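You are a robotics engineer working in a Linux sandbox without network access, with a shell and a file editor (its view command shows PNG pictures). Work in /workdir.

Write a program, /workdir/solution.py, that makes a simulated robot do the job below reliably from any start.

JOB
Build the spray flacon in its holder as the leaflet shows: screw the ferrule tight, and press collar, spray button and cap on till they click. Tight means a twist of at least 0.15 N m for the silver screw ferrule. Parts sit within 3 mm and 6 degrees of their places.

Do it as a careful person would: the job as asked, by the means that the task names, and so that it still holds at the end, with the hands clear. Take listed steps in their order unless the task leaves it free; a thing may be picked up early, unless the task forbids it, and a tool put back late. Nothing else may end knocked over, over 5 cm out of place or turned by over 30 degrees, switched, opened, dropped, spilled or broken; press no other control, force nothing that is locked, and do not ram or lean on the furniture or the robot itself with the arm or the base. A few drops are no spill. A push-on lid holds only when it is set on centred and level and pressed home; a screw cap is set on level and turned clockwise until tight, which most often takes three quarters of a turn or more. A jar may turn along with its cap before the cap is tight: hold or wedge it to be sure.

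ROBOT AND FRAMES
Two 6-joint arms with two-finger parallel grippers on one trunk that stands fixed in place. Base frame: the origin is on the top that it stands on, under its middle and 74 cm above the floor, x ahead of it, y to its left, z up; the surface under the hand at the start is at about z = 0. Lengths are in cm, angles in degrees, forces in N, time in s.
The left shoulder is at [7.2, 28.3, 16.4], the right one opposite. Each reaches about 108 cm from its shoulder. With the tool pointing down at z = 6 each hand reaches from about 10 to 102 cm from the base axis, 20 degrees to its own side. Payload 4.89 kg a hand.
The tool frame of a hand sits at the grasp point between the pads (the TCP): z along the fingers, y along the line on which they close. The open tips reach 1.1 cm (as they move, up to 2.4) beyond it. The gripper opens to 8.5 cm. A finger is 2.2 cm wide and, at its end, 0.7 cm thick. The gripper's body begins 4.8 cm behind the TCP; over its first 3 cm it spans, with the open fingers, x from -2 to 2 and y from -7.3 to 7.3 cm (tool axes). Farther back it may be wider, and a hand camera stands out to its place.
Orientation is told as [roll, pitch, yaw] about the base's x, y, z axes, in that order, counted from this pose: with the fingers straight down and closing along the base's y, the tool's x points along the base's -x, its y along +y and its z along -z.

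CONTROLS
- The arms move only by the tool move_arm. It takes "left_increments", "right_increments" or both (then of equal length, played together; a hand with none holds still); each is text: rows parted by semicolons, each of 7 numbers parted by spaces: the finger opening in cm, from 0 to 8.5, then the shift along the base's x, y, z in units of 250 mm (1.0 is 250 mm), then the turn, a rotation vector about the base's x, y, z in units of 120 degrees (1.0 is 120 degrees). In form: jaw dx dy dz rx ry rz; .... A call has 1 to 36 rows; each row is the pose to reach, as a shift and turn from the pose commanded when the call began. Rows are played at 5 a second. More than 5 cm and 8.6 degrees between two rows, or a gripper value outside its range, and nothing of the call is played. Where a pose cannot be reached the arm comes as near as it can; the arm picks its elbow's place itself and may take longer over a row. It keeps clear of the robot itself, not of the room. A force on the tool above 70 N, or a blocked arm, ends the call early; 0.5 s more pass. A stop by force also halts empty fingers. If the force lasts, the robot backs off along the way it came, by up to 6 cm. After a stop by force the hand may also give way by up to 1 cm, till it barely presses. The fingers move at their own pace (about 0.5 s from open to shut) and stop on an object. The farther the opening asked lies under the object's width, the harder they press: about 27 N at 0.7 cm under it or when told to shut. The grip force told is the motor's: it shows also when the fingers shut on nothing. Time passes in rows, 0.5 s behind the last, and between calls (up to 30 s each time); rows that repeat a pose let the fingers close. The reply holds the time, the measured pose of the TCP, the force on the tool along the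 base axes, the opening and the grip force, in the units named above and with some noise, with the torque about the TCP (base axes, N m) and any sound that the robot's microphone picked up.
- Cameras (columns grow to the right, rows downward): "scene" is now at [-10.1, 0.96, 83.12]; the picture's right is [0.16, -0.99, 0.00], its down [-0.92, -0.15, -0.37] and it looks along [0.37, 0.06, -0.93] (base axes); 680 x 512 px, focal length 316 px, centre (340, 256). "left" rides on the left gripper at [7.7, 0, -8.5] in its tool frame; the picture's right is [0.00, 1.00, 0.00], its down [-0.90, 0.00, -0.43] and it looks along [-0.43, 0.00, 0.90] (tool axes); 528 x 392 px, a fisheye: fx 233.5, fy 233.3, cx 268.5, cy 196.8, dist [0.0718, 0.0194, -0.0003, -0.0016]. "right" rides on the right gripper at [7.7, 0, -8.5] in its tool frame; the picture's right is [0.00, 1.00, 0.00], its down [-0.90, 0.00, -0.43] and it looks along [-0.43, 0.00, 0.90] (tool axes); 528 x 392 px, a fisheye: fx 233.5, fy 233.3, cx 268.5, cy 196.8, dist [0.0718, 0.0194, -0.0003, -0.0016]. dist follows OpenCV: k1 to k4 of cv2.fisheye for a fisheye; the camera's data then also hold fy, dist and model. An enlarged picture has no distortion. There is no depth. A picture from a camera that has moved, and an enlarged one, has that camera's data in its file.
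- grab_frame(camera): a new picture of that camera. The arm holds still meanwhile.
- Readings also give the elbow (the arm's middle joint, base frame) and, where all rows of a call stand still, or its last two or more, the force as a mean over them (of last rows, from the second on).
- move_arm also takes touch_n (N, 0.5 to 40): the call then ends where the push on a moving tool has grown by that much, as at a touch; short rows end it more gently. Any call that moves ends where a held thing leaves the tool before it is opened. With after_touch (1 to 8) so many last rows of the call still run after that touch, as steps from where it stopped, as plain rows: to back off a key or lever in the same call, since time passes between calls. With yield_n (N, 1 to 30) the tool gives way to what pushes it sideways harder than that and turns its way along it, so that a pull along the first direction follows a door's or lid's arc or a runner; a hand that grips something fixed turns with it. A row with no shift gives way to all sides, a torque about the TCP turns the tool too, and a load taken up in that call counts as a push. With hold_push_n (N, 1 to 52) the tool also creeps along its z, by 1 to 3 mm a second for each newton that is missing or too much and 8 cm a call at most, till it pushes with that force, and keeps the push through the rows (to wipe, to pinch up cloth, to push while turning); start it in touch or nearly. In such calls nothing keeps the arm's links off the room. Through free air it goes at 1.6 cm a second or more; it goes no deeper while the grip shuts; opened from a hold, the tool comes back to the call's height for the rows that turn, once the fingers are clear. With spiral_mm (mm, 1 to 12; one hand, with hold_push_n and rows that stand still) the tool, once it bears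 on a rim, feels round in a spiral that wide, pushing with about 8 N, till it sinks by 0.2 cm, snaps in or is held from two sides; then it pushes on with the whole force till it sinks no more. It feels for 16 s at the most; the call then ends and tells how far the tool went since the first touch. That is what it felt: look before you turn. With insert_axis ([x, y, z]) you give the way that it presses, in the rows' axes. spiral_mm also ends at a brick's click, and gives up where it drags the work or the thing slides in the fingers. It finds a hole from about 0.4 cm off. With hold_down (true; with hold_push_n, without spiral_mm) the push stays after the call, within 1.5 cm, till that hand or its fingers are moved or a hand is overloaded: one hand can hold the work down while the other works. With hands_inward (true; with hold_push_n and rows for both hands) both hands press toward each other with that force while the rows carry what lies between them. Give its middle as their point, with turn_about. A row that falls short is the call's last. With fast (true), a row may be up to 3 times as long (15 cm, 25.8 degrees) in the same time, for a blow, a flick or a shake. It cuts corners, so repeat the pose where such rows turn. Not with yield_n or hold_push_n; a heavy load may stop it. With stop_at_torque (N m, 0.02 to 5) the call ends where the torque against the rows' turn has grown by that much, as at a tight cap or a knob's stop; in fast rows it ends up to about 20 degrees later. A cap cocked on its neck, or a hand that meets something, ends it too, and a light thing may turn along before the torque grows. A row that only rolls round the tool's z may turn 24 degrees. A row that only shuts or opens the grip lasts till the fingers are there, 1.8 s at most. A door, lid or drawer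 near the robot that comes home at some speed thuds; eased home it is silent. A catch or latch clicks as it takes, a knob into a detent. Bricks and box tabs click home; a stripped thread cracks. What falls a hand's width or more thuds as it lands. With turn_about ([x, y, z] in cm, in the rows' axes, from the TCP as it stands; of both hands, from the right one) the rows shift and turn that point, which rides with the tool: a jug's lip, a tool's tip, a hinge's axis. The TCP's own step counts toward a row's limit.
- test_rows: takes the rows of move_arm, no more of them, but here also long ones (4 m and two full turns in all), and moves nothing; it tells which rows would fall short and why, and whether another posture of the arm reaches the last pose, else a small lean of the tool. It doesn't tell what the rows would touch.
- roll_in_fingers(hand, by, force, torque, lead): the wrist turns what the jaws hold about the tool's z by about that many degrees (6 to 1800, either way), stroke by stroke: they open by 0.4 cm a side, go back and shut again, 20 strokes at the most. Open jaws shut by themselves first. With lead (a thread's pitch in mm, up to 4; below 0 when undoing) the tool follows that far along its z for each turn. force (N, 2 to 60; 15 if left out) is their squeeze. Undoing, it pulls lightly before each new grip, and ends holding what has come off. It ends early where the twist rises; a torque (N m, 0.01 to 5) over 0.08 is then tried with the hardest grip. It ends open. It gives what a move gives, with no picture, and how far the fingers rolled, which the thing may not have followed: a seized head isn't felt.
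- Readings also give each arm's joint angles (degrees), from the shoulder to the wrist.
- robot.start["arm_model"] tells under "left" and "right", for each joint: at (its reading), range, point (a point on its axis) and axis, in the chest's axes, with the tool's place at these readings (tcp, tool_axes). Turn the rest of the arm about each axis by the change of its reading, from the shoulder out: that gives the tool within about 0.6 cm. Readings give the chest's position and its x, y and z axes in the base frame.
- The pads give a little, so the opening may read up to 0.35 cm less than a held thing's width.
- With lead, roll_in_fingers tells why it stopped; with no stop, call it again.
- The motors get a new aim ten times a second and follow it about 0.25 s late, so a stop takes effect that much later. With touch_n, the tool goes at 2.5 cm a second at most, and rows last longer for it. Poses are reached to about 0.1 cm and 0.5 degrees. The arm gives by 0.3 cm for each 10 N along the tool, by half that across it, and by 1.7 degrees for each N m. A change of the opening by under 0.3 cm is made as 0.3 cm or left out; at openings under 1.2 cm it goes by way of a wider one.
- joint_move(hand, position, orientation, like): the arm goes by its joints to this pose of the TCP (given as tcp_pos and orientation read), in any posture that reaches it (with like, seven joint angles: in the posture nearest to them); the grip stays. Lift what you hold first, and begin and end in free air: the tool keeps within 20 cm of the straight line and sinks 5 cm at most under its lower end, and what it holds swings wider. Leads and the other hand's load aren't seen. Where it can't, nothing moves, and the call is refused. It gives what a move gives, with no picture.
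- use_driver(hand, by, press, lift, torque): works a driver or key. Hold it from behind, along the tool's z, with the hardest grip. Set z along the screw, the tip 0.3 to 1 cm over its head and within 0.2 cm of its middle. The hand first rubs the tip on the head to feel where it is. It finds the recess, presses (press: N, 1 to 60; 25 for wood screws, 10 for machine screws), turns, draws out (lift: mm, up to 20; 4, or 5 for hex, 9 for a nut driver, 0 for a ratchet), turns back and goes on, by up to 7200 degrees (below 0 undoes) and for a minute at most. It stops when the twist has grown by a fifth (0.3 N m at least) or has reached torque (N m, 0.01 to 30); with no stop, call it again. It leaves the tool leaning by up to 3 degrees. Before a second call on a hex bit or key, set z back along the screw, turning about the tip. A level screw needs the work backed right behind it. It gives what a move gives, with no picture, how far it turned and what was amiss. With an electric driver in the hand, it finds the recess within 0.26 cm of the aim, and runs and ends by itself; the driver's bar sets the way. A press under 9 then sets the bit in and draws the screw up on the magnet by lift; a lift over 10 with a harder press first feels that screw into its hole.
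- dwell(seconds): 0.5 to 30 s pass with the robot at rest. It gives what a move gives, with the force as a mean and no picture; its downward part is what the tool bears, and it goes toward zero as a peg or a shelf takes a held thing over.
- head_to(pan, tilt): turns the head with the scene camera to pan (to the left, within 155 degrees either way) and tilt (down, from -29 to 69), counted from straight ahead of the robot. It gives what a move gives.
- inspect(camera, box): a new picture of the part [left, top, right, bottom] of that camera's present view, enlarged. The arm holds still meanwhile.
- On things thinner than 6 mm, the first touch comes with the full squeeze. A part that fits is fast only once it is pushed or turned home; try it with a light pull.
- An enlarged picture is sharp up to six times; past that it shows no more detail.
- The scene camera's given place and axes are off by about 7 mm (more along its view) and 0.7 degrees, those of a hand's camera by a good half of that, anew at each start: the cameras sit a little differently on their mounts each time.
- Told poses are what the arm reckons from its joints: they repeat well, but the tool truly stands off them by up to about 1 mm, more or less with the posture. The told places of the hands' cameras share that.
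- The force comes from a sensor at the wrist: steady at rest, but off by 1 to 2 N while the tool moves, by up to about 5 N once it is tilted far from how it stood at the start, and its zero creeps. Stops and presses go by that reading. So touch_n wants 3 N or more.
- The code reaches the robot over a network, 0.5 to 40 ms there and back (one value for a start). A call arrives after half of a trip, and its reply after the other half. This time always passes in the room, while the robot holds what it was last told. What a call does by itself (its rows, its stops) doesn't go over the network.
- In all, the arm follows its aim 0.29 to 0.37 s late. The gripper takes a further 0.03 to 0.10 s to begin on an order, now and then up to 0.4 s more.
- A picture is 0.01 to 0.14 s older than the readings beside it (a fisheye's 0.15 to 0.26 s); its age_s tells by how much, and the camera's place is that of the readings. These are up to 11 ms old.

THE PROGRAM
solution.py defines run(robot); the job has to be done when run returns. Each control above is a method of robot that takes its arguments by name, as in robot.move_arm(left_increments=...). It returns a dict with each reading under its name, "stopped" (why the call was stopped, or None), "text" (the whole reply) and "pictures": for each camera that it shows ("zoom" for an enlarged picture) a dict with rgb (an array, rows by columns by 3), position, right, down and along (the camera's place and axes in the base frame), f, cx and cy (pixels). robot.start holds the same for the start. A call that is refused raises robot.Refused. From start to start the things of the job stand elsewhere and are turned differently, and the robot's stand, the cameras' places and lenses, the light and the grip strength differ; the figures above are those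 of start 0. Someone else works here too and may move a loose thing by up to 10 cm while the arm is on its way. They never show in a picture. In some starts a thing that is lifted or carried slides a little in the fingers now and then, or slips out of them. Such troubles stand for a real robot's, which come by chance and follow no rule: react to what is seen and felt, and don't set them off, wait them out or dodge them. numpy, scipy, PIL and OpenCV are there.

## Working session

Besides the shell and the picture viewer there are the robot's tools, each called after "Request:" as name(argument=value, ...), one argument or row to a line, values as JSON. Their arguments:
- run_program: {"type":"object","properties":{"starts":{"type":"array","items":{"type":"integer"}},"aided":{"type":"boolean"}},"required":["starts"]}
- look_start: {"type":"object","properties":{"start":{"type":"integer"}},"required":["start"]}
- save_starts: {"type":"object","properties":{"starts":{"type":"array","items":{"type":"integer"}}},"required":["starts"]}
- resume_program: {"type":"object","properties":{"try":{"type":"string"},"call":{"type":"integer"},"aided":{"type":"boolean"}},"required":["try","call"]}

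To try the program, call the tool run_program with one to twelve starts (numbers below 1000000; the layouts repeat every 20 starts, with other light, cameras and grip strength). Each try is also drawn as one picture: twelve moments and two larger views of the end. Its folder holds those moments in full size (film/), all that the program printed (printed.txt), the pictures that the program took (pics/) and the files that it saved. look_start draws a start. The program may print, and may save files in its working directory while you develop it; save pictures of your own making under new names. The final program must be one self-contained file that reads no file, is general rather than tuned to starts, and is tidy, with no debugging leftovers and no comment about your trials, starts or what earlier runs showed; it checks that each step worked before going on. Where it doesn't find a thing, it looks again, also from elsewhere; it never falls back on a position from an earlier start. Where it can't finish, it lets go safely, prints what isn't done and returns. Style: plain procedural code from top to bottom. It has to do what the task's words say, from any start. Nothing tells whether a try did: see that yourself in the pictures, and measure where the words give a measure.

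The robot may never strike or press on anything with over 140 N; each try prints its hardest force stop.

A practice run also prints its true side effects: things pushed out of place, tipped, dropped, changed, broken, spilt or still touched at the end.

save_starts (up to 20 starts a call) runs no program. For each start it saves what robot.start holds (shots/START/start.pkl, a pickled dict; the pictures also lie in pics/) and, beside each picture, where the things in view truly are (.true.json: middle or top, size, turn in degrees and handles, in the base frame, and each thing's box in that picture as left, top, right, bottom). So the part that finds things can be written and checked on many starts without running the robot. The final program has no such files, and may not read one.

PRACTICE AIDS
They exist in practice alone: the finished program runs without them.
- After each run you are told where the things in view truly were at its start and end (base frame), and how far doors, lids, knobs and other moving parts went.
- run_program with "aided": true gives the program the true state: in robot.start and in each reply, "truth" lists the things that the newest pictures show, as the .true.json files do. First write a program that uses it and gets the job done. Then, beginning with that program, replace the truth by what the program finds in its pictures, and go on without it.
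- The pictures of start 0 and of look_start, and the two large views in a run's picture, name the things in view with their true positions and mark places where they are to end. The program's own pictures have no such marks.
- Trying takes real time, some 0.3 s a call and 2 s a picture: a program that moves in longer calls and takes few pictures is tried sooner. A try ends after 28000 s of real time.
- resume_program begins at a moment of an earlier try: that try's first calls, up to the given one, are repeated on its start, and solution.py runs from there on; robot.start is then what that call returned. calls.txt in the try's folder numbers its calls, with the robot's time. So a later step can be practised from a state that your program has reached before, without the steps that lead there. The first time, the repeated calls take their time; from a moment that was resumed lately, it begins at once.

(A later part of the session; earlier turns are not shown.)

```bash
cd /workdir && cat src/d_detect.py src/e_motion.py
```

```text
# ---------------------------------------------------------------- finding things

def tints(view):
    """Each pixel's colour against the table's, which is the commonest green in the picture."""
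    if 'tints' not in view:
        red, green, blue = cv2.split(np.log(cv2.GaussianBlur(view['rgb'].astype(np.float32), (0, 0), 1.2) + 1))
        values = np.dstack([(red + blue) / 2 - green, (red - blue) / 2, green])
        sample = values[::3, ::3].reshape(-1, 3)
        sample = sample[(sample[:, 0] < -.06) & (abs(sample[:, 1]) < .2)]
        table = np.array([-.12, 0, 5])
        for span in (1, .04, .025):
            near = sample[abs(sample[:, :2] - table[:2]).max(1) < span]
            if len(near) > 50:
                table = np.median(near, axis=0)
        view['tints'] = (values - table).astype(np.float32)
        # In glare the table's green is cut off, and a shiny thing turns white.
        view['tints'][(green > np.log(236)) & (green - np.maximum(red, blue) > .03), 0] = 0
        view['white'] = np.minimum(red, green) > np.log(245)
        view['tints'][view['white'], 2] += .3
        less_green, warmer, brighter = cv2.split(view['tints'])
        view['table'] = (np.hypot(less_green / .045, warmer / .09) < 1) & (brighter > -1.1)
    return view['tints']


def coloured(view, name):
    values = tints(view)
    return np.any([cv2.inRange(values, *zip(*ranges)) for ranges in COLOURS[name]], axis=0)


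def silhouette(view, things, grow=0.):
    """The pixels that the things cover, each grown by so many centimetres."""
    mask = np.zeros(view['rgb'].shape[:2], np.uint8)
    for name, middle, rotation in things:
        for low, high, a, b, corner, solid in SHAPES[name]:
            xy = outline(a + grow, b + grow, corner + grow, radius(name) / 3)[0]
            local = np.vstack([np.c_[xy, np.full(len(xy), z - length(name) / 2)] for z in (low - grow, high + grow)])
            pixels = project(view, local @ rotation.T + middle)
            if solid and abs(pixels).max() < 3000:
                cv2.fillConvexPoly(mask, cv2.convexHull(np.rint(pixels).astype(np.int32)), 1)
    return mask > 0


def hidden(view, others):
    """The pixels that other things cover, except where something has fallen on the holder's base plate."""
    covered = silhouette(view, others, .3)
    if STATE['upset']:
        _, middle, rotation = THINGS['holder']
        above = [('socket', middle, rotation)] + [thing for thing in others if thing[0] != 'holder']
        ledge = silhouette(view, [THINGS['holder']], .3) & ~silhouette(view, above, .15)
        if ledge.any():
            unlike = abs(tints(view) - np.median(tints(view)[ledge], axis=0))
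            covered &= ~ledge | np.all(unlike < (.05, .07, .35), axis=2)
    return covered


def floor(point):
    """The height of what a fallen part rests on at a point: the table or the holder's base plate."""
    return LEDGE * (STATE['upset'] and inside(THINGS['holder'], np.r_[point[:2], LEDGE / 2]))


def table_grid(step):
    x, y = np.meshgrid(np.arange(-10, 75, step), np.arange(-65, 65, step), indexing='ij')
    return np.dstack([x, y, 0 * x])


def quality(view, thing, covered):
    """How well edges, colour and the bare table round it agree with a thing: 0 to 1."""
    body = silhouette(view, [thing])
    around = silhouette(view, [thing], 1.) & ~silhouette(view, [thing], .35) & ~covered
    if (body & ~covered).sum() < max(20, .5 * body.sum()):
        return 0
    colour = coloured(view, thing[0])[body & ~covered].mean()
    bare = (view['table'][around].sum() + view['white'][around].sum() / 2) / (around.sum() + 1)
    return edge_score(view, thing) * min(1, colour / .5) * min(1, (.5 if floor(thing[1]) else bare) / .65)


def flat_freedom(thing):
    """Sliding on the table, and turning on it where that changes the look."""
    symmetric = is_round(thing[0]) and abs(thing[2][2, 2]) > .99
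    return np.diag([1, 1, 0, 0, 0, 20])[[0, 1] if symmetric else [0, 1, 5]]


def locate(view, thing, reach, others):
    """The fit and exact place of a thing that is within reach of where it is expected."""
    freedom = flat_freedom(thing)
    thing = search(view, thing, reach, (-6, -3, 0, 3, 6) if len(freedom) > 2 else (0,), others)[1]
    return refine(view, thing, freedom, others)


def rough_fits(view, rest, point, reach, others):
    """A thing resting in a certain way near a point: its best fit, as (score, thing), in each quarter turn."""
    name, middle, rotation = rest
    hub = rotation @ bulk(name)
    ray = point - view['eye']
    middle = view['eye'] + ray * (((middle + hub - view['eye'])[2] + floor(point)) / ray[2]) - hub
    standing = abs(rotation[2, 2]) > .99
    yaws = np.arange(0, 180 if standing else 360, 5 if name == 'pump' else 11.25)
    quarters = [[0]] if standing and is_round(name) else np.split(yaws, 2 if standing else 4)
    return [search(view, (name, middle, rotation), reach, quarter, others) for quarter in quarters]


def detect(view, rest, others):
    """The likeliest places in a picture of a thing that rests in a certain way, as (quality, thing)."""
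    name = rest[0]
    covered = hidden(view, others)
    grid = table_grid(.25) + [0, 0, .3 if name in ('stand', 'holder') else rest[1][2]]
    pixels = project(view, grid)
    size = 4 * min(radius(name), 4)
    own = lookup(view, coloured(view, name) & ~covered, pixels).astype(np.float32)
    clutter, shown = (cv2.GaussianBlur(lookup(view, mask, pixels).astype(np.float32), (0, 0), 1.5 * size + 2)
                      for mask in (~view['table'] & ~covered, ~covered))
    response = (cv2.GaussianBlur(own, (0, 0), size / 2) - clutter / (shown + 1e-3)) * in_picture(view, pixels, 4)
    found = []
    for _ in range(4):
        peak = np.unravel_index(response.argmax(), response.shape)
        if response[peak] < .06:
            break
        response[np.linalg.norm(grid - grid[peak], axis=2) < radius(name) + .8] = 0
        point = np.r_[grid[peak][:2], (rest[1] + rest[2] @ bulk(name))[2]]
        thing = max(rough_fits(view, rest, point, .5 * radius(name) + .4, ()), key=lambda fit: fit[0])[1]
        thing = locate(view, thing, .35, ())[1]
        found.append((quality(view, thing, covered), thing))
    return sorted(found, key=lambda item: -item[0])


def evidence(view, thing, others):
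    """What speaks for a thing in a picture: edges found count for it, edges missed against it."""
    pixels, support = edge_support(view, thing, others)
    apart = np.linalg.norm(pixels[:, None] - pixels, axis=2) / (radius(thing[0]) / 9 * scale(view, thing[1]))
    return float(((support - .3) / np.exp(-apart ** 2).sum(1)).sum()) / 40


def likeliest_rest(view, thing, others):
    """A part that may have fallen over, resting in the way that the picture bears out best."""
    name, middle, rotation = thing
    point = middle + rotation @ bulk(name)
    reach = max(.5 * radius(name) + .3, .25 * length(name))
    rough = [fit[1] for rest in rests(name) for fit in rough_fits(view, rest, point, reach, others)]
    fits = [locate(view, fit, .4, others)[1] for fit in rough + [thing]]
    return max(fits, key=lambda fit: evidence(view, fit, others))


def fit_mount(views, thing, mount, others):
    """The camera's mounting error and the place of a fixed thing, from several pictures of it."""
    sightings = [locate(view, search(remount(view, mount), thing, 2., others=others)[1], .4, others)[1]
                 for view in views]
    thing = thing[0], np.mean([seen[1] for seen in sightings], axis=0), thing[2]
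    for reach in (.2, .2, .12, .08, .06):
        marked = []
        for view, seen in zip(views, sightings):
            points, tangents = edges(seen, remount(view, mount)['eye'], others)
            marks = edge_marks(view, points, tangents, max(1.5, reach * scale(view, thing[1])))
            marked.append((view, (points - seen[1]) @ seen[2], marks))

        def residuals(x):
            _, middle, rotation = shifted(thing, [x[6], x[7], 0, 0, 0, x[8]])
            rows = np.concatenate([misfit(remount(view, x[:6]), points @ rotation.T + middle, marks)
                                   for view, points, marks in marked]) / (6 * reach)
            return np.r_[6 * reach * np.sign(rows) * np.sqrt(np.log1p(rows ** 2)), 3 * x[:6]]

        x = least_squares(residuals, np.r_[mount, 0, 0, 0], max_nfev=30).x
        mount, thing = x[:6], shifted(thing, [x[6], x[7], 0, 0, 0, x[8]])
        sightings = [thing] * len(views)
    return np.mean([edge_score(remount(view, mount), thing, others) for view in views]), mount, thing


# ---------------------------------------------------------------- moving
# A pose is (x, y, z, yaw, pitch) of the working hand; pitch 0 points the fingers straight down.

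def arm():
    return ARMS[STATE['hand']]


def other_hand():
    return 'left' if STATE['hand'] == 'right' else 'right'


def reading(name):
    return np.array(STATE['reply'][STATE['hand'] + '_' + name], float)


def frame(pose):
    return np.array(pose[:3], float), turn('ZY', pose[3:]) @ DOWN


def measured():
    return reading('tcp_pos'), turn('xyz', reading('orientation')) @ DOWN


def raised(pose, by):
    return np.add(pose, [0, 0, by, 0, 0])


def at_height(pose, z):
    return raised(pose, z - pose[2])


def adopt_measured_pose():
    joints = reading('joint angles')
    roughly = SIDE[STATE['hand']] * (joints[0] - joints[6])
    _, pitch, yaw = reading('orientation')
    pitch = next((p for p in (0, arm()['pose'][4]) if abs(pitch - p) < 3), pitch)
    arm().update(pose=np.r_[reading('tcp_pos'), roughly + wrap(yaw - roughly), pitch], aim=measured(), checks=0)


def trim_aim():
    """Draws the reckoned aim towards where the hand has come to rest in free air."""
    arm()['checks'] += 1
    gain = max(.3, 1 / arm()['checks'])
    (position, rotation), (goal, turned) = measured(), arm()['aim']
    twist = Rotation.from_matrix(rotation @ turned.T).as_rotvec(degrees=True)
    arm()['aim'] = goal + gain * (position - goal), spin(gain * twist) @ turned


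def waypoints(path, step, swing):
    poses = [arm()['pose']]
    for goal in path:
        change = goal - poses[-1]
        count = int(np.ceil(max(np.linalg.norm(change[:3]) / step, np.linalg.norm(change[3:]) / swing) - 1e-6))
        poses += [poses[-1] + change * (k + 1) / count for k in range(count)]
    return poses[1:]


def increments(poses):
    position, rotation = arm()['aim']
    rows = []
    for goal, turned in map(frame, poses):
        twist = Rotation.from_matrix(turned @ rotation.T).as_rotvec(degrees=True)
        rows.append(' '.join('%.5f' % v for v in (arm()['jaw'], *(goal - position) / 25, *twist / 120)))
    return {STATE['hand'] + '_increments': '; '.join(rows)}


def reachable(path):
    poses = waypoints(path, 12, 30) or [arm()['pose']]
    try:
        return 'fall short' not in STATE['robot'].test_rows(**increments(poses[-36:]))['text']
    except STATE['robot'].Refused:
        return False


def move(path=(), jaw=None, hold=0, step=4.5, swing=8., **options):
    """Moves the working hand through the poses; True if it got to the last one unhindered."""
    if jaw is not None:
        arm()['jaw'] = float(np.clip(jaw, 0, 8.5))
    poses = waypoints(path, step, swing)
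    poses += (poses[-1:] or [arm()['pose']]) * hold
    for first in range(0, len(poses), 36):
        chunk, before = poses[first:first + 36], arm()['pose']
        reply = STATE['reply'] = STATE['robot'].move_arm(**increments(chunk), **options)
        STATE['clicked'] |= 'heard: snap' in reply['text'] or 'heard: click' in reply['text']
        arm()['pose'], arm()['aim'] = chunk[-1], frame(chunk[-1])
        (position, rotation), (goal, turned) = measured(), arm()['aim']
        astray = np.linalg.norm(position - goal) > .25 or abs(rotation - turned).max() > .03
        if reply['stopped'] or astray or 'hold_push_n' in options:
            adopt_measured_pose()
            if 'touch_n' in options and np.allclose(np.delete(chunk[-1] - before, 2), 0):
                arm()['pose'] = at_height(before, position[2])
                arm()['aim'] = frame(arm()['pose'])
            return False
    return True


def glide(path, **options):
    """A move through free air that ends at rest."""
    if not move(path, hold=2, **options):
        return False
    trim_aim()
    return True


def look(point, half):
    """An enlarged picture round a point, so many pixels of the camera's own picture to each side."""
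    position, rotation = measured()
    axes, lens = arm()['camera']
    x, y, z = ((point - position) @ rotation - CAMERA) @ axes
    aside = np.hypot(x, y) + 1e-6
    pixel = [lens['cx'], lens['cy']] + lens['f'] * np.arctan2(aside, z) * np.array([x, y]) / aside
    corner = np.clip(pixel - half, 0, np.array(lens['rgb'].shape[1::-1]) - 2 * half)
    box = [int(v) for v in (*corner, *corner + 2 * half)]
    picture = STATE['robot'].inspect(camera=STATE['hand'], box=box)['pictures']['zoom']
    arm()['offsets'].append(picture['position'] - position - rotation @ CAMERA)
    picture = dict(picture, position=picture['position'] - np.median(arm()['offsets'], axis=0))
    palm = 'palm', position - 5 * rotation[:, 2], rotation
    return dict(make_view(picture, arm()['mount']), robot=[palm, *fingers(), *STATE['own body']])


def tip_reach(width):
    """How far the fingertips stand out beyond the tool's point at an opening."""
    return np.sqrt(5.715 ** 2 - (width / 2 - .6) ** 2) - 3.315


def fingers():
    """The two fingers as things, for what they hide."""
    position, rotation = measured()
    width = float(reading('grip_width'))
    return [('finger', position + rotation @ [0, side * (width / 2 + .35), tip_reach(width) - 2], rotation)
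            for side in (-1, 1)]


# ---------------------------------------------------------------- keeping clear

def heading(hand, point):
    """The direction in which the arm stretches when its wrist is over a point."""
    x, y = np.subtract(point[:2], ARMS[hand]['base'])
    return np.degrees(np.arctan2(y, x) - SIDE[hand] * np.arcsin(min(1, SHOULDER / np.hypot(x, y))))


def within_wrist(hand, point, yaw):
    """The yaw, give or take whole turns, that the wrist can reach over a point, or None."""
    offset = wrap(yaw - heading(hand, point))
    return heading(hand, point) + offset if abs(offset) < 166 else None


def hand_balls(hand, pose, jaw):
    """Balls (x, y, z, radius) that cover fingers, gripper, camera, wrist and the forearm's end."""
    tip, y = tip_reach(jaw), jaw / 2
    half = [(x, y + out, tip - back, r) for x in (-.65, .65)
            for out, back, r in ((.4, .45, .45), (.55, 1.5, .6), (.7, 2.6, .7), (1.2, 3.8, .9), (2.2, 5, 1.1))]
    half += [(0, 5.6, -6.5, 1.3), (0, 5.2, -8.5, 1.3), (0, 2.8, -6.6, 1.9)]
    balls = np.array(half + [(x, -y, z, r) for x, y, z, r in half]
                     + [(0, 0, z, 4) for z in (-10.5, -14, -18)] + [(7.7, 0, -9.5, 2.3), (5, 0, -12, 2)])
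    position, rotation = frame(pose)
    balls[:, :3] = balls[:, :3] @ rotation.T + position
    wrist = position - 24.2 * rotation[:, 2]
    forward, leftward, _ = turn('z', heading(hand, wrist)).T
    link = np.cross(rotation[:, 2], leftward)
    knuckle = wrist - 10 * link / np.linalg.norm(link)
    forearm = knuckle - SHOULDER * SIDE[hand] * leftward
    links = [wrist, knuckle, (knuckle + forearm) / 2, forearm, forearm - [0, 0, 3.5], forearm - 8 * forward + [0, 0, 2]]
    return np.vstack([balls, np.c_[links, np.full(len(links), 5.)]])


def obstacles(*leave_out):
    """Columns (x, y, height) of the known things, and of the clutter with sloping and upright sides."""
    return [np.vstack([surface(thing) for thing in STATE['own body'] + all_but(*leave_out)]), *STATE['clutter']]


def gap(balls, columns):
    """The least distance between the balls and the columns."""
    near = columns[np.all((columns[:, :2] > balls[:, :2].min(0) - 8) & (columns[:, :2] < balls[:, :2].max(0) + 8), 1)]
    if not len(near):
        return 8
    apart = balls[:, None, :3] - near
    apart[..., 2] = np.maximum(apart[..., 2], 0)
    return (np.linalg.norm(apart, axis=2) - balls[:, 3:]).min()


def crowding(balls, columns):
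    """Zero with room all round, and growing as the balls come near or into things."""
    over_table = min(z - r for _, _, z, r in balls if r > 1.5)
    gaps = [over_table] + [gap(balls, c) for c in columns]
    return np.maximum(0, np.subtract((.5, 1.2, 1.8, 1.2), gaps)) @ (3, 3, 3, .4)


def map_clutter(known):
    """Marks whatever the survey shows besides bare table and the known things, as high as its pictures allow."""
    grid = table_grid(1.)
    heights = np.full(grid.shape[:2], 27.)
    pictured = np.zeros(grid.shape[:2], bool)
    for view in STATE['overviews']:
        tints(view)
        free = cv2.medianBlur((view['table'] | silhouette(view, known, .5)).astype(np.uint8), 5)
        pictured |= in_picture(view, project(view, grid))
        for z in range(0, 27, 2):
            heights = np.where(lookup(view, free, project(view, grid + [0, 0, z])), np.minimum(heights, z), heights)
    heights *= pictured
    # The leaflet leans away from the robot, but its ends are upright.
    sloping = np.minimum(heights, 2.8 * distance_transform_edt(heights > 0, sampling=(1, 8)))
    STATE['clutter'] = [np.c_[grid[heights > 0][:, :2], h[heights > 0]] for h in (sloping, heights)]


def free_places(room):
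    """Places on the table with nothing within so many centimetres."""
    columns = obstacles()
    return [np.array([x, y]) for x in range(16, 49, 4) for y in range(-34, 35, 4)
            if min(gap(np.array([[x, y, 0, room]]), c) for c in columns) > 0]


def carried(pose, held):
    """A part, given in the hand's axes, where it is when the hand is at a pose."""
    name, middle, rotation = held
    position, turned = frame(pose)
    return name, position + turned @ middle, turned @ rotation


def route(goal, start=None):
    """The lowest path up, across and down to a pose that clears everything."""
    start, held = arm()['pose'] if start is None else start, STATE['held']
    columns = obstacles()
    for height in np.arange(max(start[2], goal[2]), 33, 3):
        clear = True
        for share in np.linspace(0, 1, int(np.linalg.norm((goal - start) * [1, 1, 0, .15, .3]) / 3) + 2):
            pose = at_height(start + (goal - start) * share, height)
            balls = hand_balls(STATE['hand'], pose, arm()['jaw'])
            if held:
                load = surface(carried(pose, held))
                balls = np.vstack([balls, np.c_[load, np.zeros(len(load))][::4]])
            clear = clear and gap(balls, columns[0]) > 1.4 and gap(balls, columns[1]) > 1.4
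        if clear:
            break
    else:
        height = max(start[2], goal[2], 33)
    return [at_height(start, height), at_height(goal, height), goal]


def travel(goal, jaw=None):
    """Goes to a pose through free air and comes to rest there."""
    goal = np.array(goal, float)
    if jaw is not None:
        arm()['jaw'] = min(jaw, 8.5)
    if glide(route(goal)):
        return True
    return not STATE['reply']['stopped'] and np.linalg.norm(arm()['pose'] - goal) < 3 and glide([goal])


def parking_path():
    """The arc on which the working arm swings outwards and back, out of the other's way."""
    side = SIDE[STATE['hand']]
    return [np.r_[arm()['base'] + (turn('z', -side * angle) @ [reach, SHOULDER * side, 0])[:2], 40, -side * angle, 0]
            for angle, reach in PARKING]


def park():
    move([at_height(arm()['pose'], 40)])
    if not move(parking_path()):
        raise RuntimeError('the %s arm cannot get out of the way' % STATE['hand'])


def switch_to(hand):
    if hand != STATE['hand']:
        park()
        THINGS['holder'] = ARMS[hand].get('holder', THINGS['holder'])
        STATE['hand'] = hand
        move(parking_path()[::-1])
```

```bash
cd /workdir && cat src/f_find.py src/g_pick.py
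```

```text
# ---------------------------------------------------------------- looking round

def all_but(*names):
    return [thing for name, thing in THINGS.items() if name not in names]


def yaw_of(thing):
    """The direction of a standing thing's long side, or that in which a lying thing's foot points."""
    rotation = thing[2]
    x, y, _ = rotation[:, 0] if abs(rotation[2, 2]) > .7 else -rotation[:, 2]
    return np.degrees(np.arctan2(y, x))


def upright(thing):
    return thing[2][2, 2] > .95


def overviews(places, height):
    """Pictures from above those of the places that the working hand can get to, one after the other."""
    for x, y in places:
        pose = np.array([x, y, height, 0, 0.])
        if reachable(route(pose)) and travel(pose, jaw=8.5):
            yield look(np.array([x - 2, y, 0]), 125)


def risen_clear(pose, jaw, name):
    """A pose for looking at a part, raised till the hand has room there."""
    columns = obstacles(name)
    while crowding(hand_balls(STATE['hand'], pose, jaw), columns) > 1.2 and pose[2] < 30:
        pose = raised(pose, 2)
    return pose


def viewpoints(name, turns):
    """Stops where the hand is and then with the hand turned by each of the angles."""
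    start = arm()['pose']
    yield
    for turned in turns:
        yaw = within_wrist(STATE['hand'], start, start[3] + turned)
        if yaw is None:
            continue
        pose = risen_clear(np.r_[start[:3], yaw, 0], arm()['jaw'], name)
        if reachable(route(pose)) and travel(pose):
            yield


def in_clutter(thing):
    """Whether a place is one where the survey showed something else, while it showed this thing elsewhere."""
    return thing[0] in STATE['surveyed'] and gap(np.array([[*thing[1][:2], 0, 0]]), STATE['clutter'][1]) < .75


def best_sighting(views, name):
    """Where the pictures agree best that a thing is, or None; places where it was missed count less."""
    ways, least = (rests(name), .36) if STATE['upset'] else (rests(name)[:1], .42)
    found = [item for view in views for rest in ways for item in detect(view, rest, all_but(name) + view['robot'])]
    found = [(score - .1 * sum(np.linalg.norm(thing[1] - place) < 1.5 for place in STATE['missed']), thing)
             for score, thing in found]
    found = [(score, thing) for score, thing in found if score > least and not in_clutter(thing)]

    def support(item):
        return item[0] + .15 * sum(s for s, t in found if np.linalg.norm(t[1] - item[1][1]) < 1.5)

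    return max(found, key=support)[1] if found else None


def calibrate():
    """Measures the holder and the working hand's camera together, from four sides."""
    holder = THINGS['holder']
    x, y = holder[1][:2]
    views = []
    for dx, dy, yaw in ((-2, -5, 0), (-2, 5, 0), (0, 0, 90), (0, 0, -90)):
        point = np.array([x + dx, y + dy, max(15, stack_top() + 6)])
        if not travel([*point, heading(STATE['hand'], point) + wrap(yaw - heading(STATE['hand'], point)), 0], 8.5):
            continue
        views.append(look(holder[1], 85))
    if len(views) < 3:
        raise RuntimeError('the holder cannot be reached')
    fits = [fit_mount(views, holder, np.array([0, 0, depth, 0, 0, 0]), all_but('holder'))
            for depth in (-1.4, -.7, 0, .7)]
    _, mount, holder = max(fits, key=lambda fit: fit[0])
    score, mount, holder = fit_mount(views, holder, mount, all_but('holder'))
    if score < .5:
        raise RuntimeError('the holder is not seen clearly')
    arm()['mount'] = mount
    arm()['holder'] = THINGS['holder'] = holder


def survey():
    """Finds the holder, the pump's stand and the loose parts, and maps everything else."""
    views = STATE['overviews'] = list(overviews(SURVEY, 36))
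    for name in ('holder', 'sleeve', 'cap', 'plate', 'collar', 'insert', 'stand', 'flacon', 'ferrule', 'button'):
        thing = best_sighting(views, name)
        if thing is not None:
            THINGS[name] = thing
        elif name in ('holder', 'stand'):
            search_for(name)
        if name == 'stand':
            THINGS['pump'] = pump_in_stand()
        if name == 'holder':
            map_clutter(all_but())
            calibrate()
            for view in views:
                remount(view, arm()['mount'])
    STATE['surveyed'] = dict(THINGS)
    map_clutter(all_but())
    switch_to(other_hand())
    calibrate()


def pump_in_stand():
    return 'pump', np.r_[THINGS['stand'][1][:2], PUMP_FOOT + length('pump') / 2], np.eye(3)


def perch(name, point):
    """The part on its seat or in its stand, if a point is above that; else None."""
    places = [shifted(seated(name), [0, 0, CATCHES.get(name, 0), 0, 0, 0])] + [pump_in_stand()] * (name == 'pump')
    return next((thing for thing in places if np.linalg.norm(thing[1][:2] - point[:2]) < 1.5), None)


def search_for(name):
    """Looks for a thing whose place is not known: first under the hand, then everywhere with both hands."""
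    THINGS.pop(name, None)
    here = arm()['pose'][:2]
    places = [here] + sorted(SURVEY + WIDER_SURVEY, key=lambda place: np.linalg.norm(place - here))
    for hand in (STATE['hand'], other_hand()):
        switch_to(hand)
        for count, view in enumerate(overviews(places, 28)):
            STATE['upset'] |= count > 3
            thing = best_sighting([view], name)
            if thing is not None:
                THINGS[name] = thing
                if name not in STATE['surveyed']:
                    map_clutter([thing, *STATE['surveyed'].values()])
                return
    raise RuntimeError('the %s is not to be found' % name)


def sight(view, name):
    """A part's exact place in a close picture, where it is expected or elsewhere, as (quality, thing)."""
    thing = THINGS[name]
    if name == 'pump' and np.linalg.norm(thing[1][:2] - THINGS['stand'][1][:2]) < 1.5:
        THINGS['stand'] = locate(view, THINGS['stand'], 1., all_but('stand', name))[1]
    others = all_but(name) + view['robot']
    if perch(name, thing[1]):
        lifts = np.arange(0, 2.1, .4) if STATE['upset'] else [0]
        reach = .5 if name == 'pump' else .25
        fits = [locate(view, shifted(perch(name, thing[1]), [0, 0, lift, 0, 0, 0]), reach, others) for lift in lifts]
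        score, thing = max(fits, key=lambda fit: fit[0] - .03 * fit[1][1][2])
        return score * (score > .35 + .08 * STATE['upset'] * len(STATE['failed'])), thing
    covered = hidden(view, others)

    def settled(thing):
        thing = likeliest_rest(view, thing, others) if STATE['upset'] else locate(view, thing, .8, others)[1]
        return quality(view, thing, covered), thing

    score, thing = settled(thing)
    elsewhere = best_sighting([view], name) if score < .42 else None
    return max((score, thing), settled(elsewhere), key=lambda fit: fit[0]) if elsewhere else (score, thing)


def flower_direction(view, cap):
    """The direction of the petal of the cap's flower that is nearest to the one assumed."""
    angles = np.radians(np.arange(0, 360, 3))
    rings = np.array([np.c_[r * np.cos(angles), r * np.sin(angles), 0 * angles] for r in (.7, .8, .9)])
    points = rings + cap[1] + [0, 0, length('cap') / 2]
    wave = (lookup(view, view['root'][..., 1], project(view, points)) * np.exp(6j * angles)).mean()
    if abs(wave) < .15:
        return None
    return yaw_of(cap) + wrap(np.degrees(np.angle(wave)) / 6 - yaw_of(cap), 60)


def nozzle_direction(view, button):
    """The direction of the light nozzle on the button's side, or None if it faces away."""
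    _, middle, _ = button
    towards = view['eye'] - middle
    angles = np.degrees(np.arctan2(towards[1], towards[0])) + np.arange(-75, 76)
    light = view['root'].min(2)

    def band(z, spread):
        around = np.radians(angles[:, None] + np.linspace(-spread, spread, 5))
        points = np.dstack([.7 * np.cos(around), .7 * np.sin(around), np.full(around.shape, z - .66)]) + middle
        return lookup(view, light, project(view, points)).mean(1)

    contrast = (band(.82, 7) + band(.95, 14) + band(1.06, 7)) / 3 - np.maximum(band(.4, 10), band(.55, 10))
    if contrast.max() < 1.:
        return None
    peak = (contrast > contrast.max() / 2) & (abs(angles - angles[contrast.argmax()]) < 30)
    angle = np.average(angles[peak], weights=contrast[peak])
    return angle if abs(angle - angles.mean()) < 52 else None


MARKS = {'button': nozzle_direction, 'cap': flower_direction}


# ---------------------------------------------------------------- picking up

def pad_prism(name):
    """The prism of a part on which the pads bear."""
    return max((p for p in SHAPES[name] if p[5] and p[1] > TIPS[name] + .1), key=lambda p: p[2])


def ways_across(thing):
    """The yaws at which the fingers close squarely on a part, as (yaw, width between the pads, cost)."""
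    name, _, rotation = thing
    prism = pad_prism(name) if upright(thing) else max(SHAPES[name], key=lambda p: p[2])
    if is_round(name):
        yaws = range(0, 360, 15) if abs(rotation[2, 2]) > .95 else yaw_of(thing) + np.array([0, 180])
        return [(yaw, 2 * prism[2], 0) for yaw in yaws]
    return [(np.degrees(np.arctan2(-x, y)) + half, 2 * prism[2 + axis], .8 * (axis == 0 and upright(thing)))
            for axis, (x, y, z) in enumerate(rotation.T[:2]) if abs(z) < .5 for half in (0, 180)]


def grasp_pose(thing, yaw, width, pitch=0, after=0):
    """The hand's pose on a part; its fingers also stay off the table if it sets it down at the pitch after."""
    name, middle, rotation = thing
    axes = frame([0, 0, 0, yaw, pitch])[1]
    if upright(thing) and not pitch:
        tips = middle + [0, 0, TIPS[name] - length(name) / 2]
    else:
        low, high = pad_prism(name)[:2]
        tips = middle + (.35 * low + .65 * high - length(name) / 2) * rotation[:, 2] + 1.2 * axes[:, 2]
        for up in (axes @ frame([0, 0, 0, yaw, p])[1][2] for p in (after, pitch)):
            lowest = tips @ up - 1.15 * abs(axes[:, 0] @ up)
            tips = tips + up * max(0, (surface(thing) @ up).min() + .25 - lowest)
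    return np.r_[tips - tip_reach(width) * axes[:, 2], yaw, pitch]


def rated(hand, pose, width, columns):
    """A pose as (cost, pose), with a yaw that the wrist allows; it costs by crowding, stretch and failures near it."""
    position, axes = frame(pose)
    wrist = position - 24 * axes[:, 2]
    yaw = within_wrist(hand, wrist, pose[3])
    if yaw is None:
        return np.inf, pose
    pose = np.r_[position, yaw, pose[4]]
    stretch = abs(np.linalg.norm(wrist[:2] - ARMS[hand]['base']) - 52)
    awkward = max(0, stretch - 18) / 20 + 2 * (stretch > 30)
    awkward += 2 * sum(np.linalg.norm((pose - failed) * [1, 1, 1, .08, .2]) < 2 for failed in STATE['failed'])
    balls = hand_balls(hand, pose, width + 1.4)
    return crowding(balls, columns) + awkward if gap(balls, columns[1]) > -2.5 else np.inf, pose


def grasps(hand, thing, columns, tipping=False):
    """The ways to take a part as (cost, pose, width, pitch to set it down at), the best first.

    Tipping ones take it aslant, so that it can be set down up to a quarter turn nearer to upright.
    The smallest parts, which aslant fingers hardly reach, are tipped less and topple the rest of the way.
    """
    options = []
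    share = .72 if thing[0] in ('insert', 'button') else 1
    for yaw, width, cost in ways_across(thing):
        x, _, z = thing[2][:, 2] @ turn('z', yaw)
        lean = np.degrees(np.arctan2(x, z))
        if tipping:
            tips = np.array([lean] if abs(lean) < 135 else [-90, 90]) * share
            pitches = [(15 + tip / 2, 15 - tip / 2, 0) for tip in tips]
        else:
            pitches = [(pitch, pitch, (pitch != 0) * 2.5 + abs(pitch) / 50) for pitch in (0, -25, 30, 50)]
        for pitch, after, extra in pitches:
            strain, pose = rated(hand, grasp_pose(thing, yaw, width, pitch, after), width, columns)
            options.append((cost + extra + strain + abs(pose[3] - ARMS[hand]['pose'][3]) / 1000, pose, width, after))
    return sorted((option for option in options if option[0] < np.inf), key=lambda option: option[0])


def hover_over(pose, thing):
    return at_height(pose, max(pose[2] + 3, surface(thing)[:, 2].max() + 5.5))


def choose_grasp(thing, nozzle=None):
    """The best grasp that an arm can reach; given a nozzle's direction, it prefers the camera on that side.

    The other arm takes over where it does clearly better.
    """
    columns = obstacles(thing[0])
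    options = []
    for hand in ARMS:
        for cost, pose, width, _ in grasps(hand, thing, columns):
            if nozzle is not None:
                aside = abs(wrap(pose[3] + 180 - nozzle))
                cost += aside / 100 + (aside > 35)
            options.append((cost + .7 * (hand != STATE['hand']), hand, pose, width))
    options.sort(key=lambda option: option[0])
    for low, high in ((0, 1), (1, 3), (3, 6)):
        band = [option for option in options if low <= option[0] - options[0][0] < high]
        for hand in dict.fromkeys(option[1] for option in band):
            switch_to(hand)
            for _, _, pose, width in (option for option in band if option[1] == hand):
                if reachable(route(hover_over(pose, thing)) + [pose]):
                    return pose, width
    raise RuntimeError('the %s is out of reach' % thing[0])


def approach(name):
    """Brings a hand over a part and measures the part from there; returns the grasp's pose and width."""
    STATE['missed'] = []
    for _ in range(10):
        if name not in THINGS:
            search_for(name)
        expected = THINGS[name]
        pose, width = choose_grasp(expected)
        travel(risen_clear(hover_over(pose, expected), width + 1.4, name), jaw=width + 1.4)
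        score, thing = 0, None
        for _ in viewpoints(name, (120, -120)):
            score, thing = max((score, thing), sight(look(expected[1], 110), name), key=lambda fit: fit[0])
            if score > .42:
                break
        if score < .24:
            STATE['missed'].append(THINGS.pop(name)[1])
            continue
        THINGS[name] = thing
        turned = 0 if is_round(name) and abs(thing[2][2, 2]) > .95 else wrap(yaw_of(thing) - yaw_of(expected), 180)
        same_rest = abs(thing[2][2] - expected[2][2]).max() < .3
        if same_rest and np.linalg.norm(thing[1] - expected[1]) < 1.2 and abs(turned) < 12:
            return grasp_pose(thing, pose[3] + turned, width, pose[4], pose[4]), width
    raise RuntimeError('the %s cannot be made out' % name)


def holds(width, slack=.4):
    return abs(reading('grip_width') - width) < slack and reading('grip_force') > 8


def close_look(thing):
    return look(thing[1], int(np.clip(20 * max(radius(thing[0]), length(thing[0]) / 2) + 25, 44, 120)))


def between_fingers(thing):
    """The part as a picture shows it between the open fingers, or None if it is not there."""
    score, seen = locate(close_look(thing), thing, .3, all_but(thing[0]) + fingers())
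    return seen if score > .3 and np.linalg.norm(seen[1] - thing[1]) < .4 else None


def close_on(thing, pose, width, roughly=False):
    """Goes down to a grasp and shuts the fingers; True if they hold the part.

    A part that has fallen is taken roughly: with a wider opening, and from where a fingertip lands beside it.
    """
    columns = obstacles(thing[0])[0]
    wider = (width + 3, width + 2.2) if roughly else ()
    jaw = next((w for w in wider if gap(hand_balls(STATE['hand'], raised(pose, LEDGE), w), columns) > .2), width + 1.4)
    above = max(pose[2], surface(thing)[:, 2].max() + tip_reach(width)) + .6 + roughly
    seen = None
    if travel(at_height(pose, above), jaw):
        if move([pose], step=.5, hold=2, touch_n=6):
            seen = between_fingers(thing) or roughly and thing
        elif roughly and arm()['pose'][2] < pose[2] + LEDGE:
            seen = move([raised(arm()['pose'], .15)]) and thing
    if seen:
        move(jaw=0, hold=2)
        if holds(width, .6 * width if roughly else .4):
            name, middle, rotation = seen
            position, turned = measured()
            STATE.update(held=(name, (middle - position) @ turned * [1, 0, 1], turned.T @ rotation), taken_at=pose,
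                         width=float(reading('grip_width')) if roughly else width, failed=[])
            del THINGS[name]
            return True
        move(jaw=jaw, hold=2)
    STATE['failed'].append(pose)
    move([hover_over(arm()['pose'], thing)])
    return False


def in_hand():
    position, rotation = measured()
    name, middle, turned = STATE['held']
    return name, position + rotation @ middle, rotation @ turned


def still_held():
    """False if the part has left the fingers; it may then have dropped onto its seat or into its stand."""
    if STATE['held'] and not holds(STATE['width']):
        name, middle, _ = in_hand()
        print('The %s has slipped out of the fingers.' % name)
        STATE.update(held=None, upset=True)
        if perch(name, middle):
            THINGS[name] = perch(name, middle)
    return STATE['held'] is not None


def let_go():
    """Opens the fingers where the part stands and lifts them clear of it."""
    thing = THINGS[STATE['held'][0]] = in_hand()
    STATE['held'] = None
    move(jaw=STATE['width'] + 1.4, hold=2)
    glide([at_height(arm()['pose'], max(arm()['pose'][2], surface(thing)[:, 2].max()) + 4.5)])


# ---------------------------------------------------------------- setting down and standing up

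def settings(hand, held, start, width, pitch, columns):
    """The poses that set a part down at a pitch on free table, the upright pump in its stand; the best first."""
    name = held[0]
    tilt = carried([0, 0, 0, 0, pitch], held)[2][2, 2]
    if name == 'pump' and tilt > .95:
        places = [np.r_[THINGS['stand'][1][:2], PUMP_FOOT]]
        columns = obstacles('stand', name)
    else:
        places = [np.r_[place, 0] for place in free_places(6) or free_places(4)
                  if np.linalg.norm(place - start[:2]) > 3]
    options = []
    for yaw in range(0, 360, 30):
        thing = carried([0, 0, 0, yaw, pitch], held)
        foot = np.r_[thing[1][:2], surface(thing)[:, 2].min()]
        for place in places:
            cost, pose = rated(hand, np.r_[place - foot, yaw, pitch], width, columns)
            if cost < .6 and abs(tilt) < .7 and pitch == start[4]:
                cost += min([1] + [option[0] for option in grasps(hand, carried(pose, held), columns, True)]) / 2
            options.append((cost + np.linalg.norm((pose - start) * [1, 1, 0, .3, 0]) / 200, pose))
    return [pose for cost, pose in sorted(options, key=lambda option: option[0]) if cost < 1.2]


def set_down(pose):
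    """Lowers the held part till it is borne, and lets go."""
    name = STATE['held'][0]
    if travel(raised(pose, 9 if name == 'pump' else 1.5)) and still_held():
        for force in (4, 7):
            if arm()['pose'][2] > pose[2] + .4 and still_held():
                move([raised(pose, -1)], step=.3, touch_n=force)
        if still_held():
            let_go()
            THINGS[name] = shifted(THINGS[name], [0, 0, -surface(THINGS[name])[:, 2].min(), 0, 0, 0])
            THINGS[name] = perch(name, THINGS[name][1]) or THINGS[name]


def relocate(hand, thing, options):
    """Takes a part in the first of the ways that has room to set it down again; False if none has."""
    name, middle, rotation = thing
    columns = obstacles(name)
    for _, grasp, width, pitch in options:
        position, axes = frame(grasp)
        ends = settings(hand, (name, (middle - position) @ axes, axes.T @ rotation), grasp, width, pitch, columns)
        if not ends:
            continue
        switch_to(hand)
        way_in = route(hover_over(grasp, thing)) + [grasp]
        if not reachable(way_in):
            continue
        end = next((end for end in ends[:20] if reachable(way_in + route(end, raised(grasp, 4)))), None)
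        if end is None:
            continue
        if close_on(thing, grasp, width, STATE['upset']):
            move([raised(grasp, 4)], step=2)
            if still_held():
                set_down(end)
        return True
    return False


def open_end_checked(thing):
    """The button or cap, turned end for end if the end that faces the camera is not the one assumed."""
    name, middle, rotation = thing
    pose = arm()['pose']
    if abs(rotation[2, 2]) < .7:
        travel(pose - np.r_[turn('z', pose[3]) @ [4, 0, 0], 0, 0])
    view = look(middle, 70)
    facing = np.sign((view['eye'] - middle) @ rotation[:, 2])
    ring = np.c_[np.cos(range(25)), np.sin(range(25)), np.zeros(25)]
    bore, ratio = OPEN_ENDS[name]
    inner, rim = (np.median(lookup(view, view['root'].mean(2), project(view, face @ rotation.T + middle)))
                  for r in (bore, .85 * radius(name)) for face in [r * ring + [0, 0, facing * length(name) / 2]])
    if (inner < ratio * rim) == (facing > 0):
        thing = name, middle, rotation @ turn('x', 180)
    return refine(view, thing, flat_freedom(thing), all_but(name))[1]


def leaning(thing):
    """Whether a part that may have fallen is so near to another thing that it may rest against it."""
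    balls = np.pad(surface(thing), ((0, 0), (0, 1)))
    return STATE['upset'] and not perch(thing[0], thing[1]) and gap(balls, obstacles(thing[0])[0]) < .6


def rearrange(name, pose, width):
    """Tips a part towards upright; where there is no room for that, carries it into the open as it is."""
    thing = THINGS[name]
    if not upright(thing) and not leaning(thing):
        for hand in (STATE['hand'], other_hand()):
            if relocate(hand, thing, [way for way in grasps(hand, thing, obstacles(name), True)[:4] if way[0] < .8]):
                return
        pose, width = choose_grasp(thing)
    if not relocate(STATE['hand'], thing, [(0, pose, width, pose[4])]):
        raise RuntimeError('there is no room to set the %s down' % name)


def find_mark(name):
    """Sets the standing button's or cap's rotation by its nozzle or its flower."""
    for _ in viewpoints(name, (120, -120, 60, -60, 180)):
        view = look(THINGS[name][1], 44)
        thing = locate(view, (name, THINGS[name][1], np.eye(3)), .3, all_but(name))[1]
        angle = MARKS[name](view, thing)
        if angle is not None:
            THINGS[name] = name, THINGS[name][1], turn('z', angle)
            return True
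    return False


def on_thread():
    """Whether the held part is the ferrule on the neck, which would take the flacon along if it were lifted."""
    name, middle, _ = in_hand()
    return name == 'ferrule' and np.linalg.norm(middle - seated(name)[1]) < .9


def pick_up(name):
    """Takes a part from above, upright; False if this go did not end with it in the fingers."""
    pose, width = approach(name)
    if name in OPEN_ENDS and (STATE['upset'] or not upright(THINGS[name])):
        THINGS[name] = open_end_checked(THINGS[name])
    ready = upright(THINGS[name]) and not leaning(THINGS[name])
    if ready and not pose[4] and name in MARKS:
        if not find_mark(name):
            STATE['upset'] = True
            return False
        if name == 'button':
            pose, width = choose_grasp(THINGS[name], yaw_of(THINGS[name]))
    if pose[4] or not ready:
        rearrange(name, pose, width)
        return False
    if not close_on(THINGS[name], pose, width):
        return False
    if not on_thread():
        move([raised(pose, 9 if name == 'pump' else 1.5)], step=2)
    return still_held()
```

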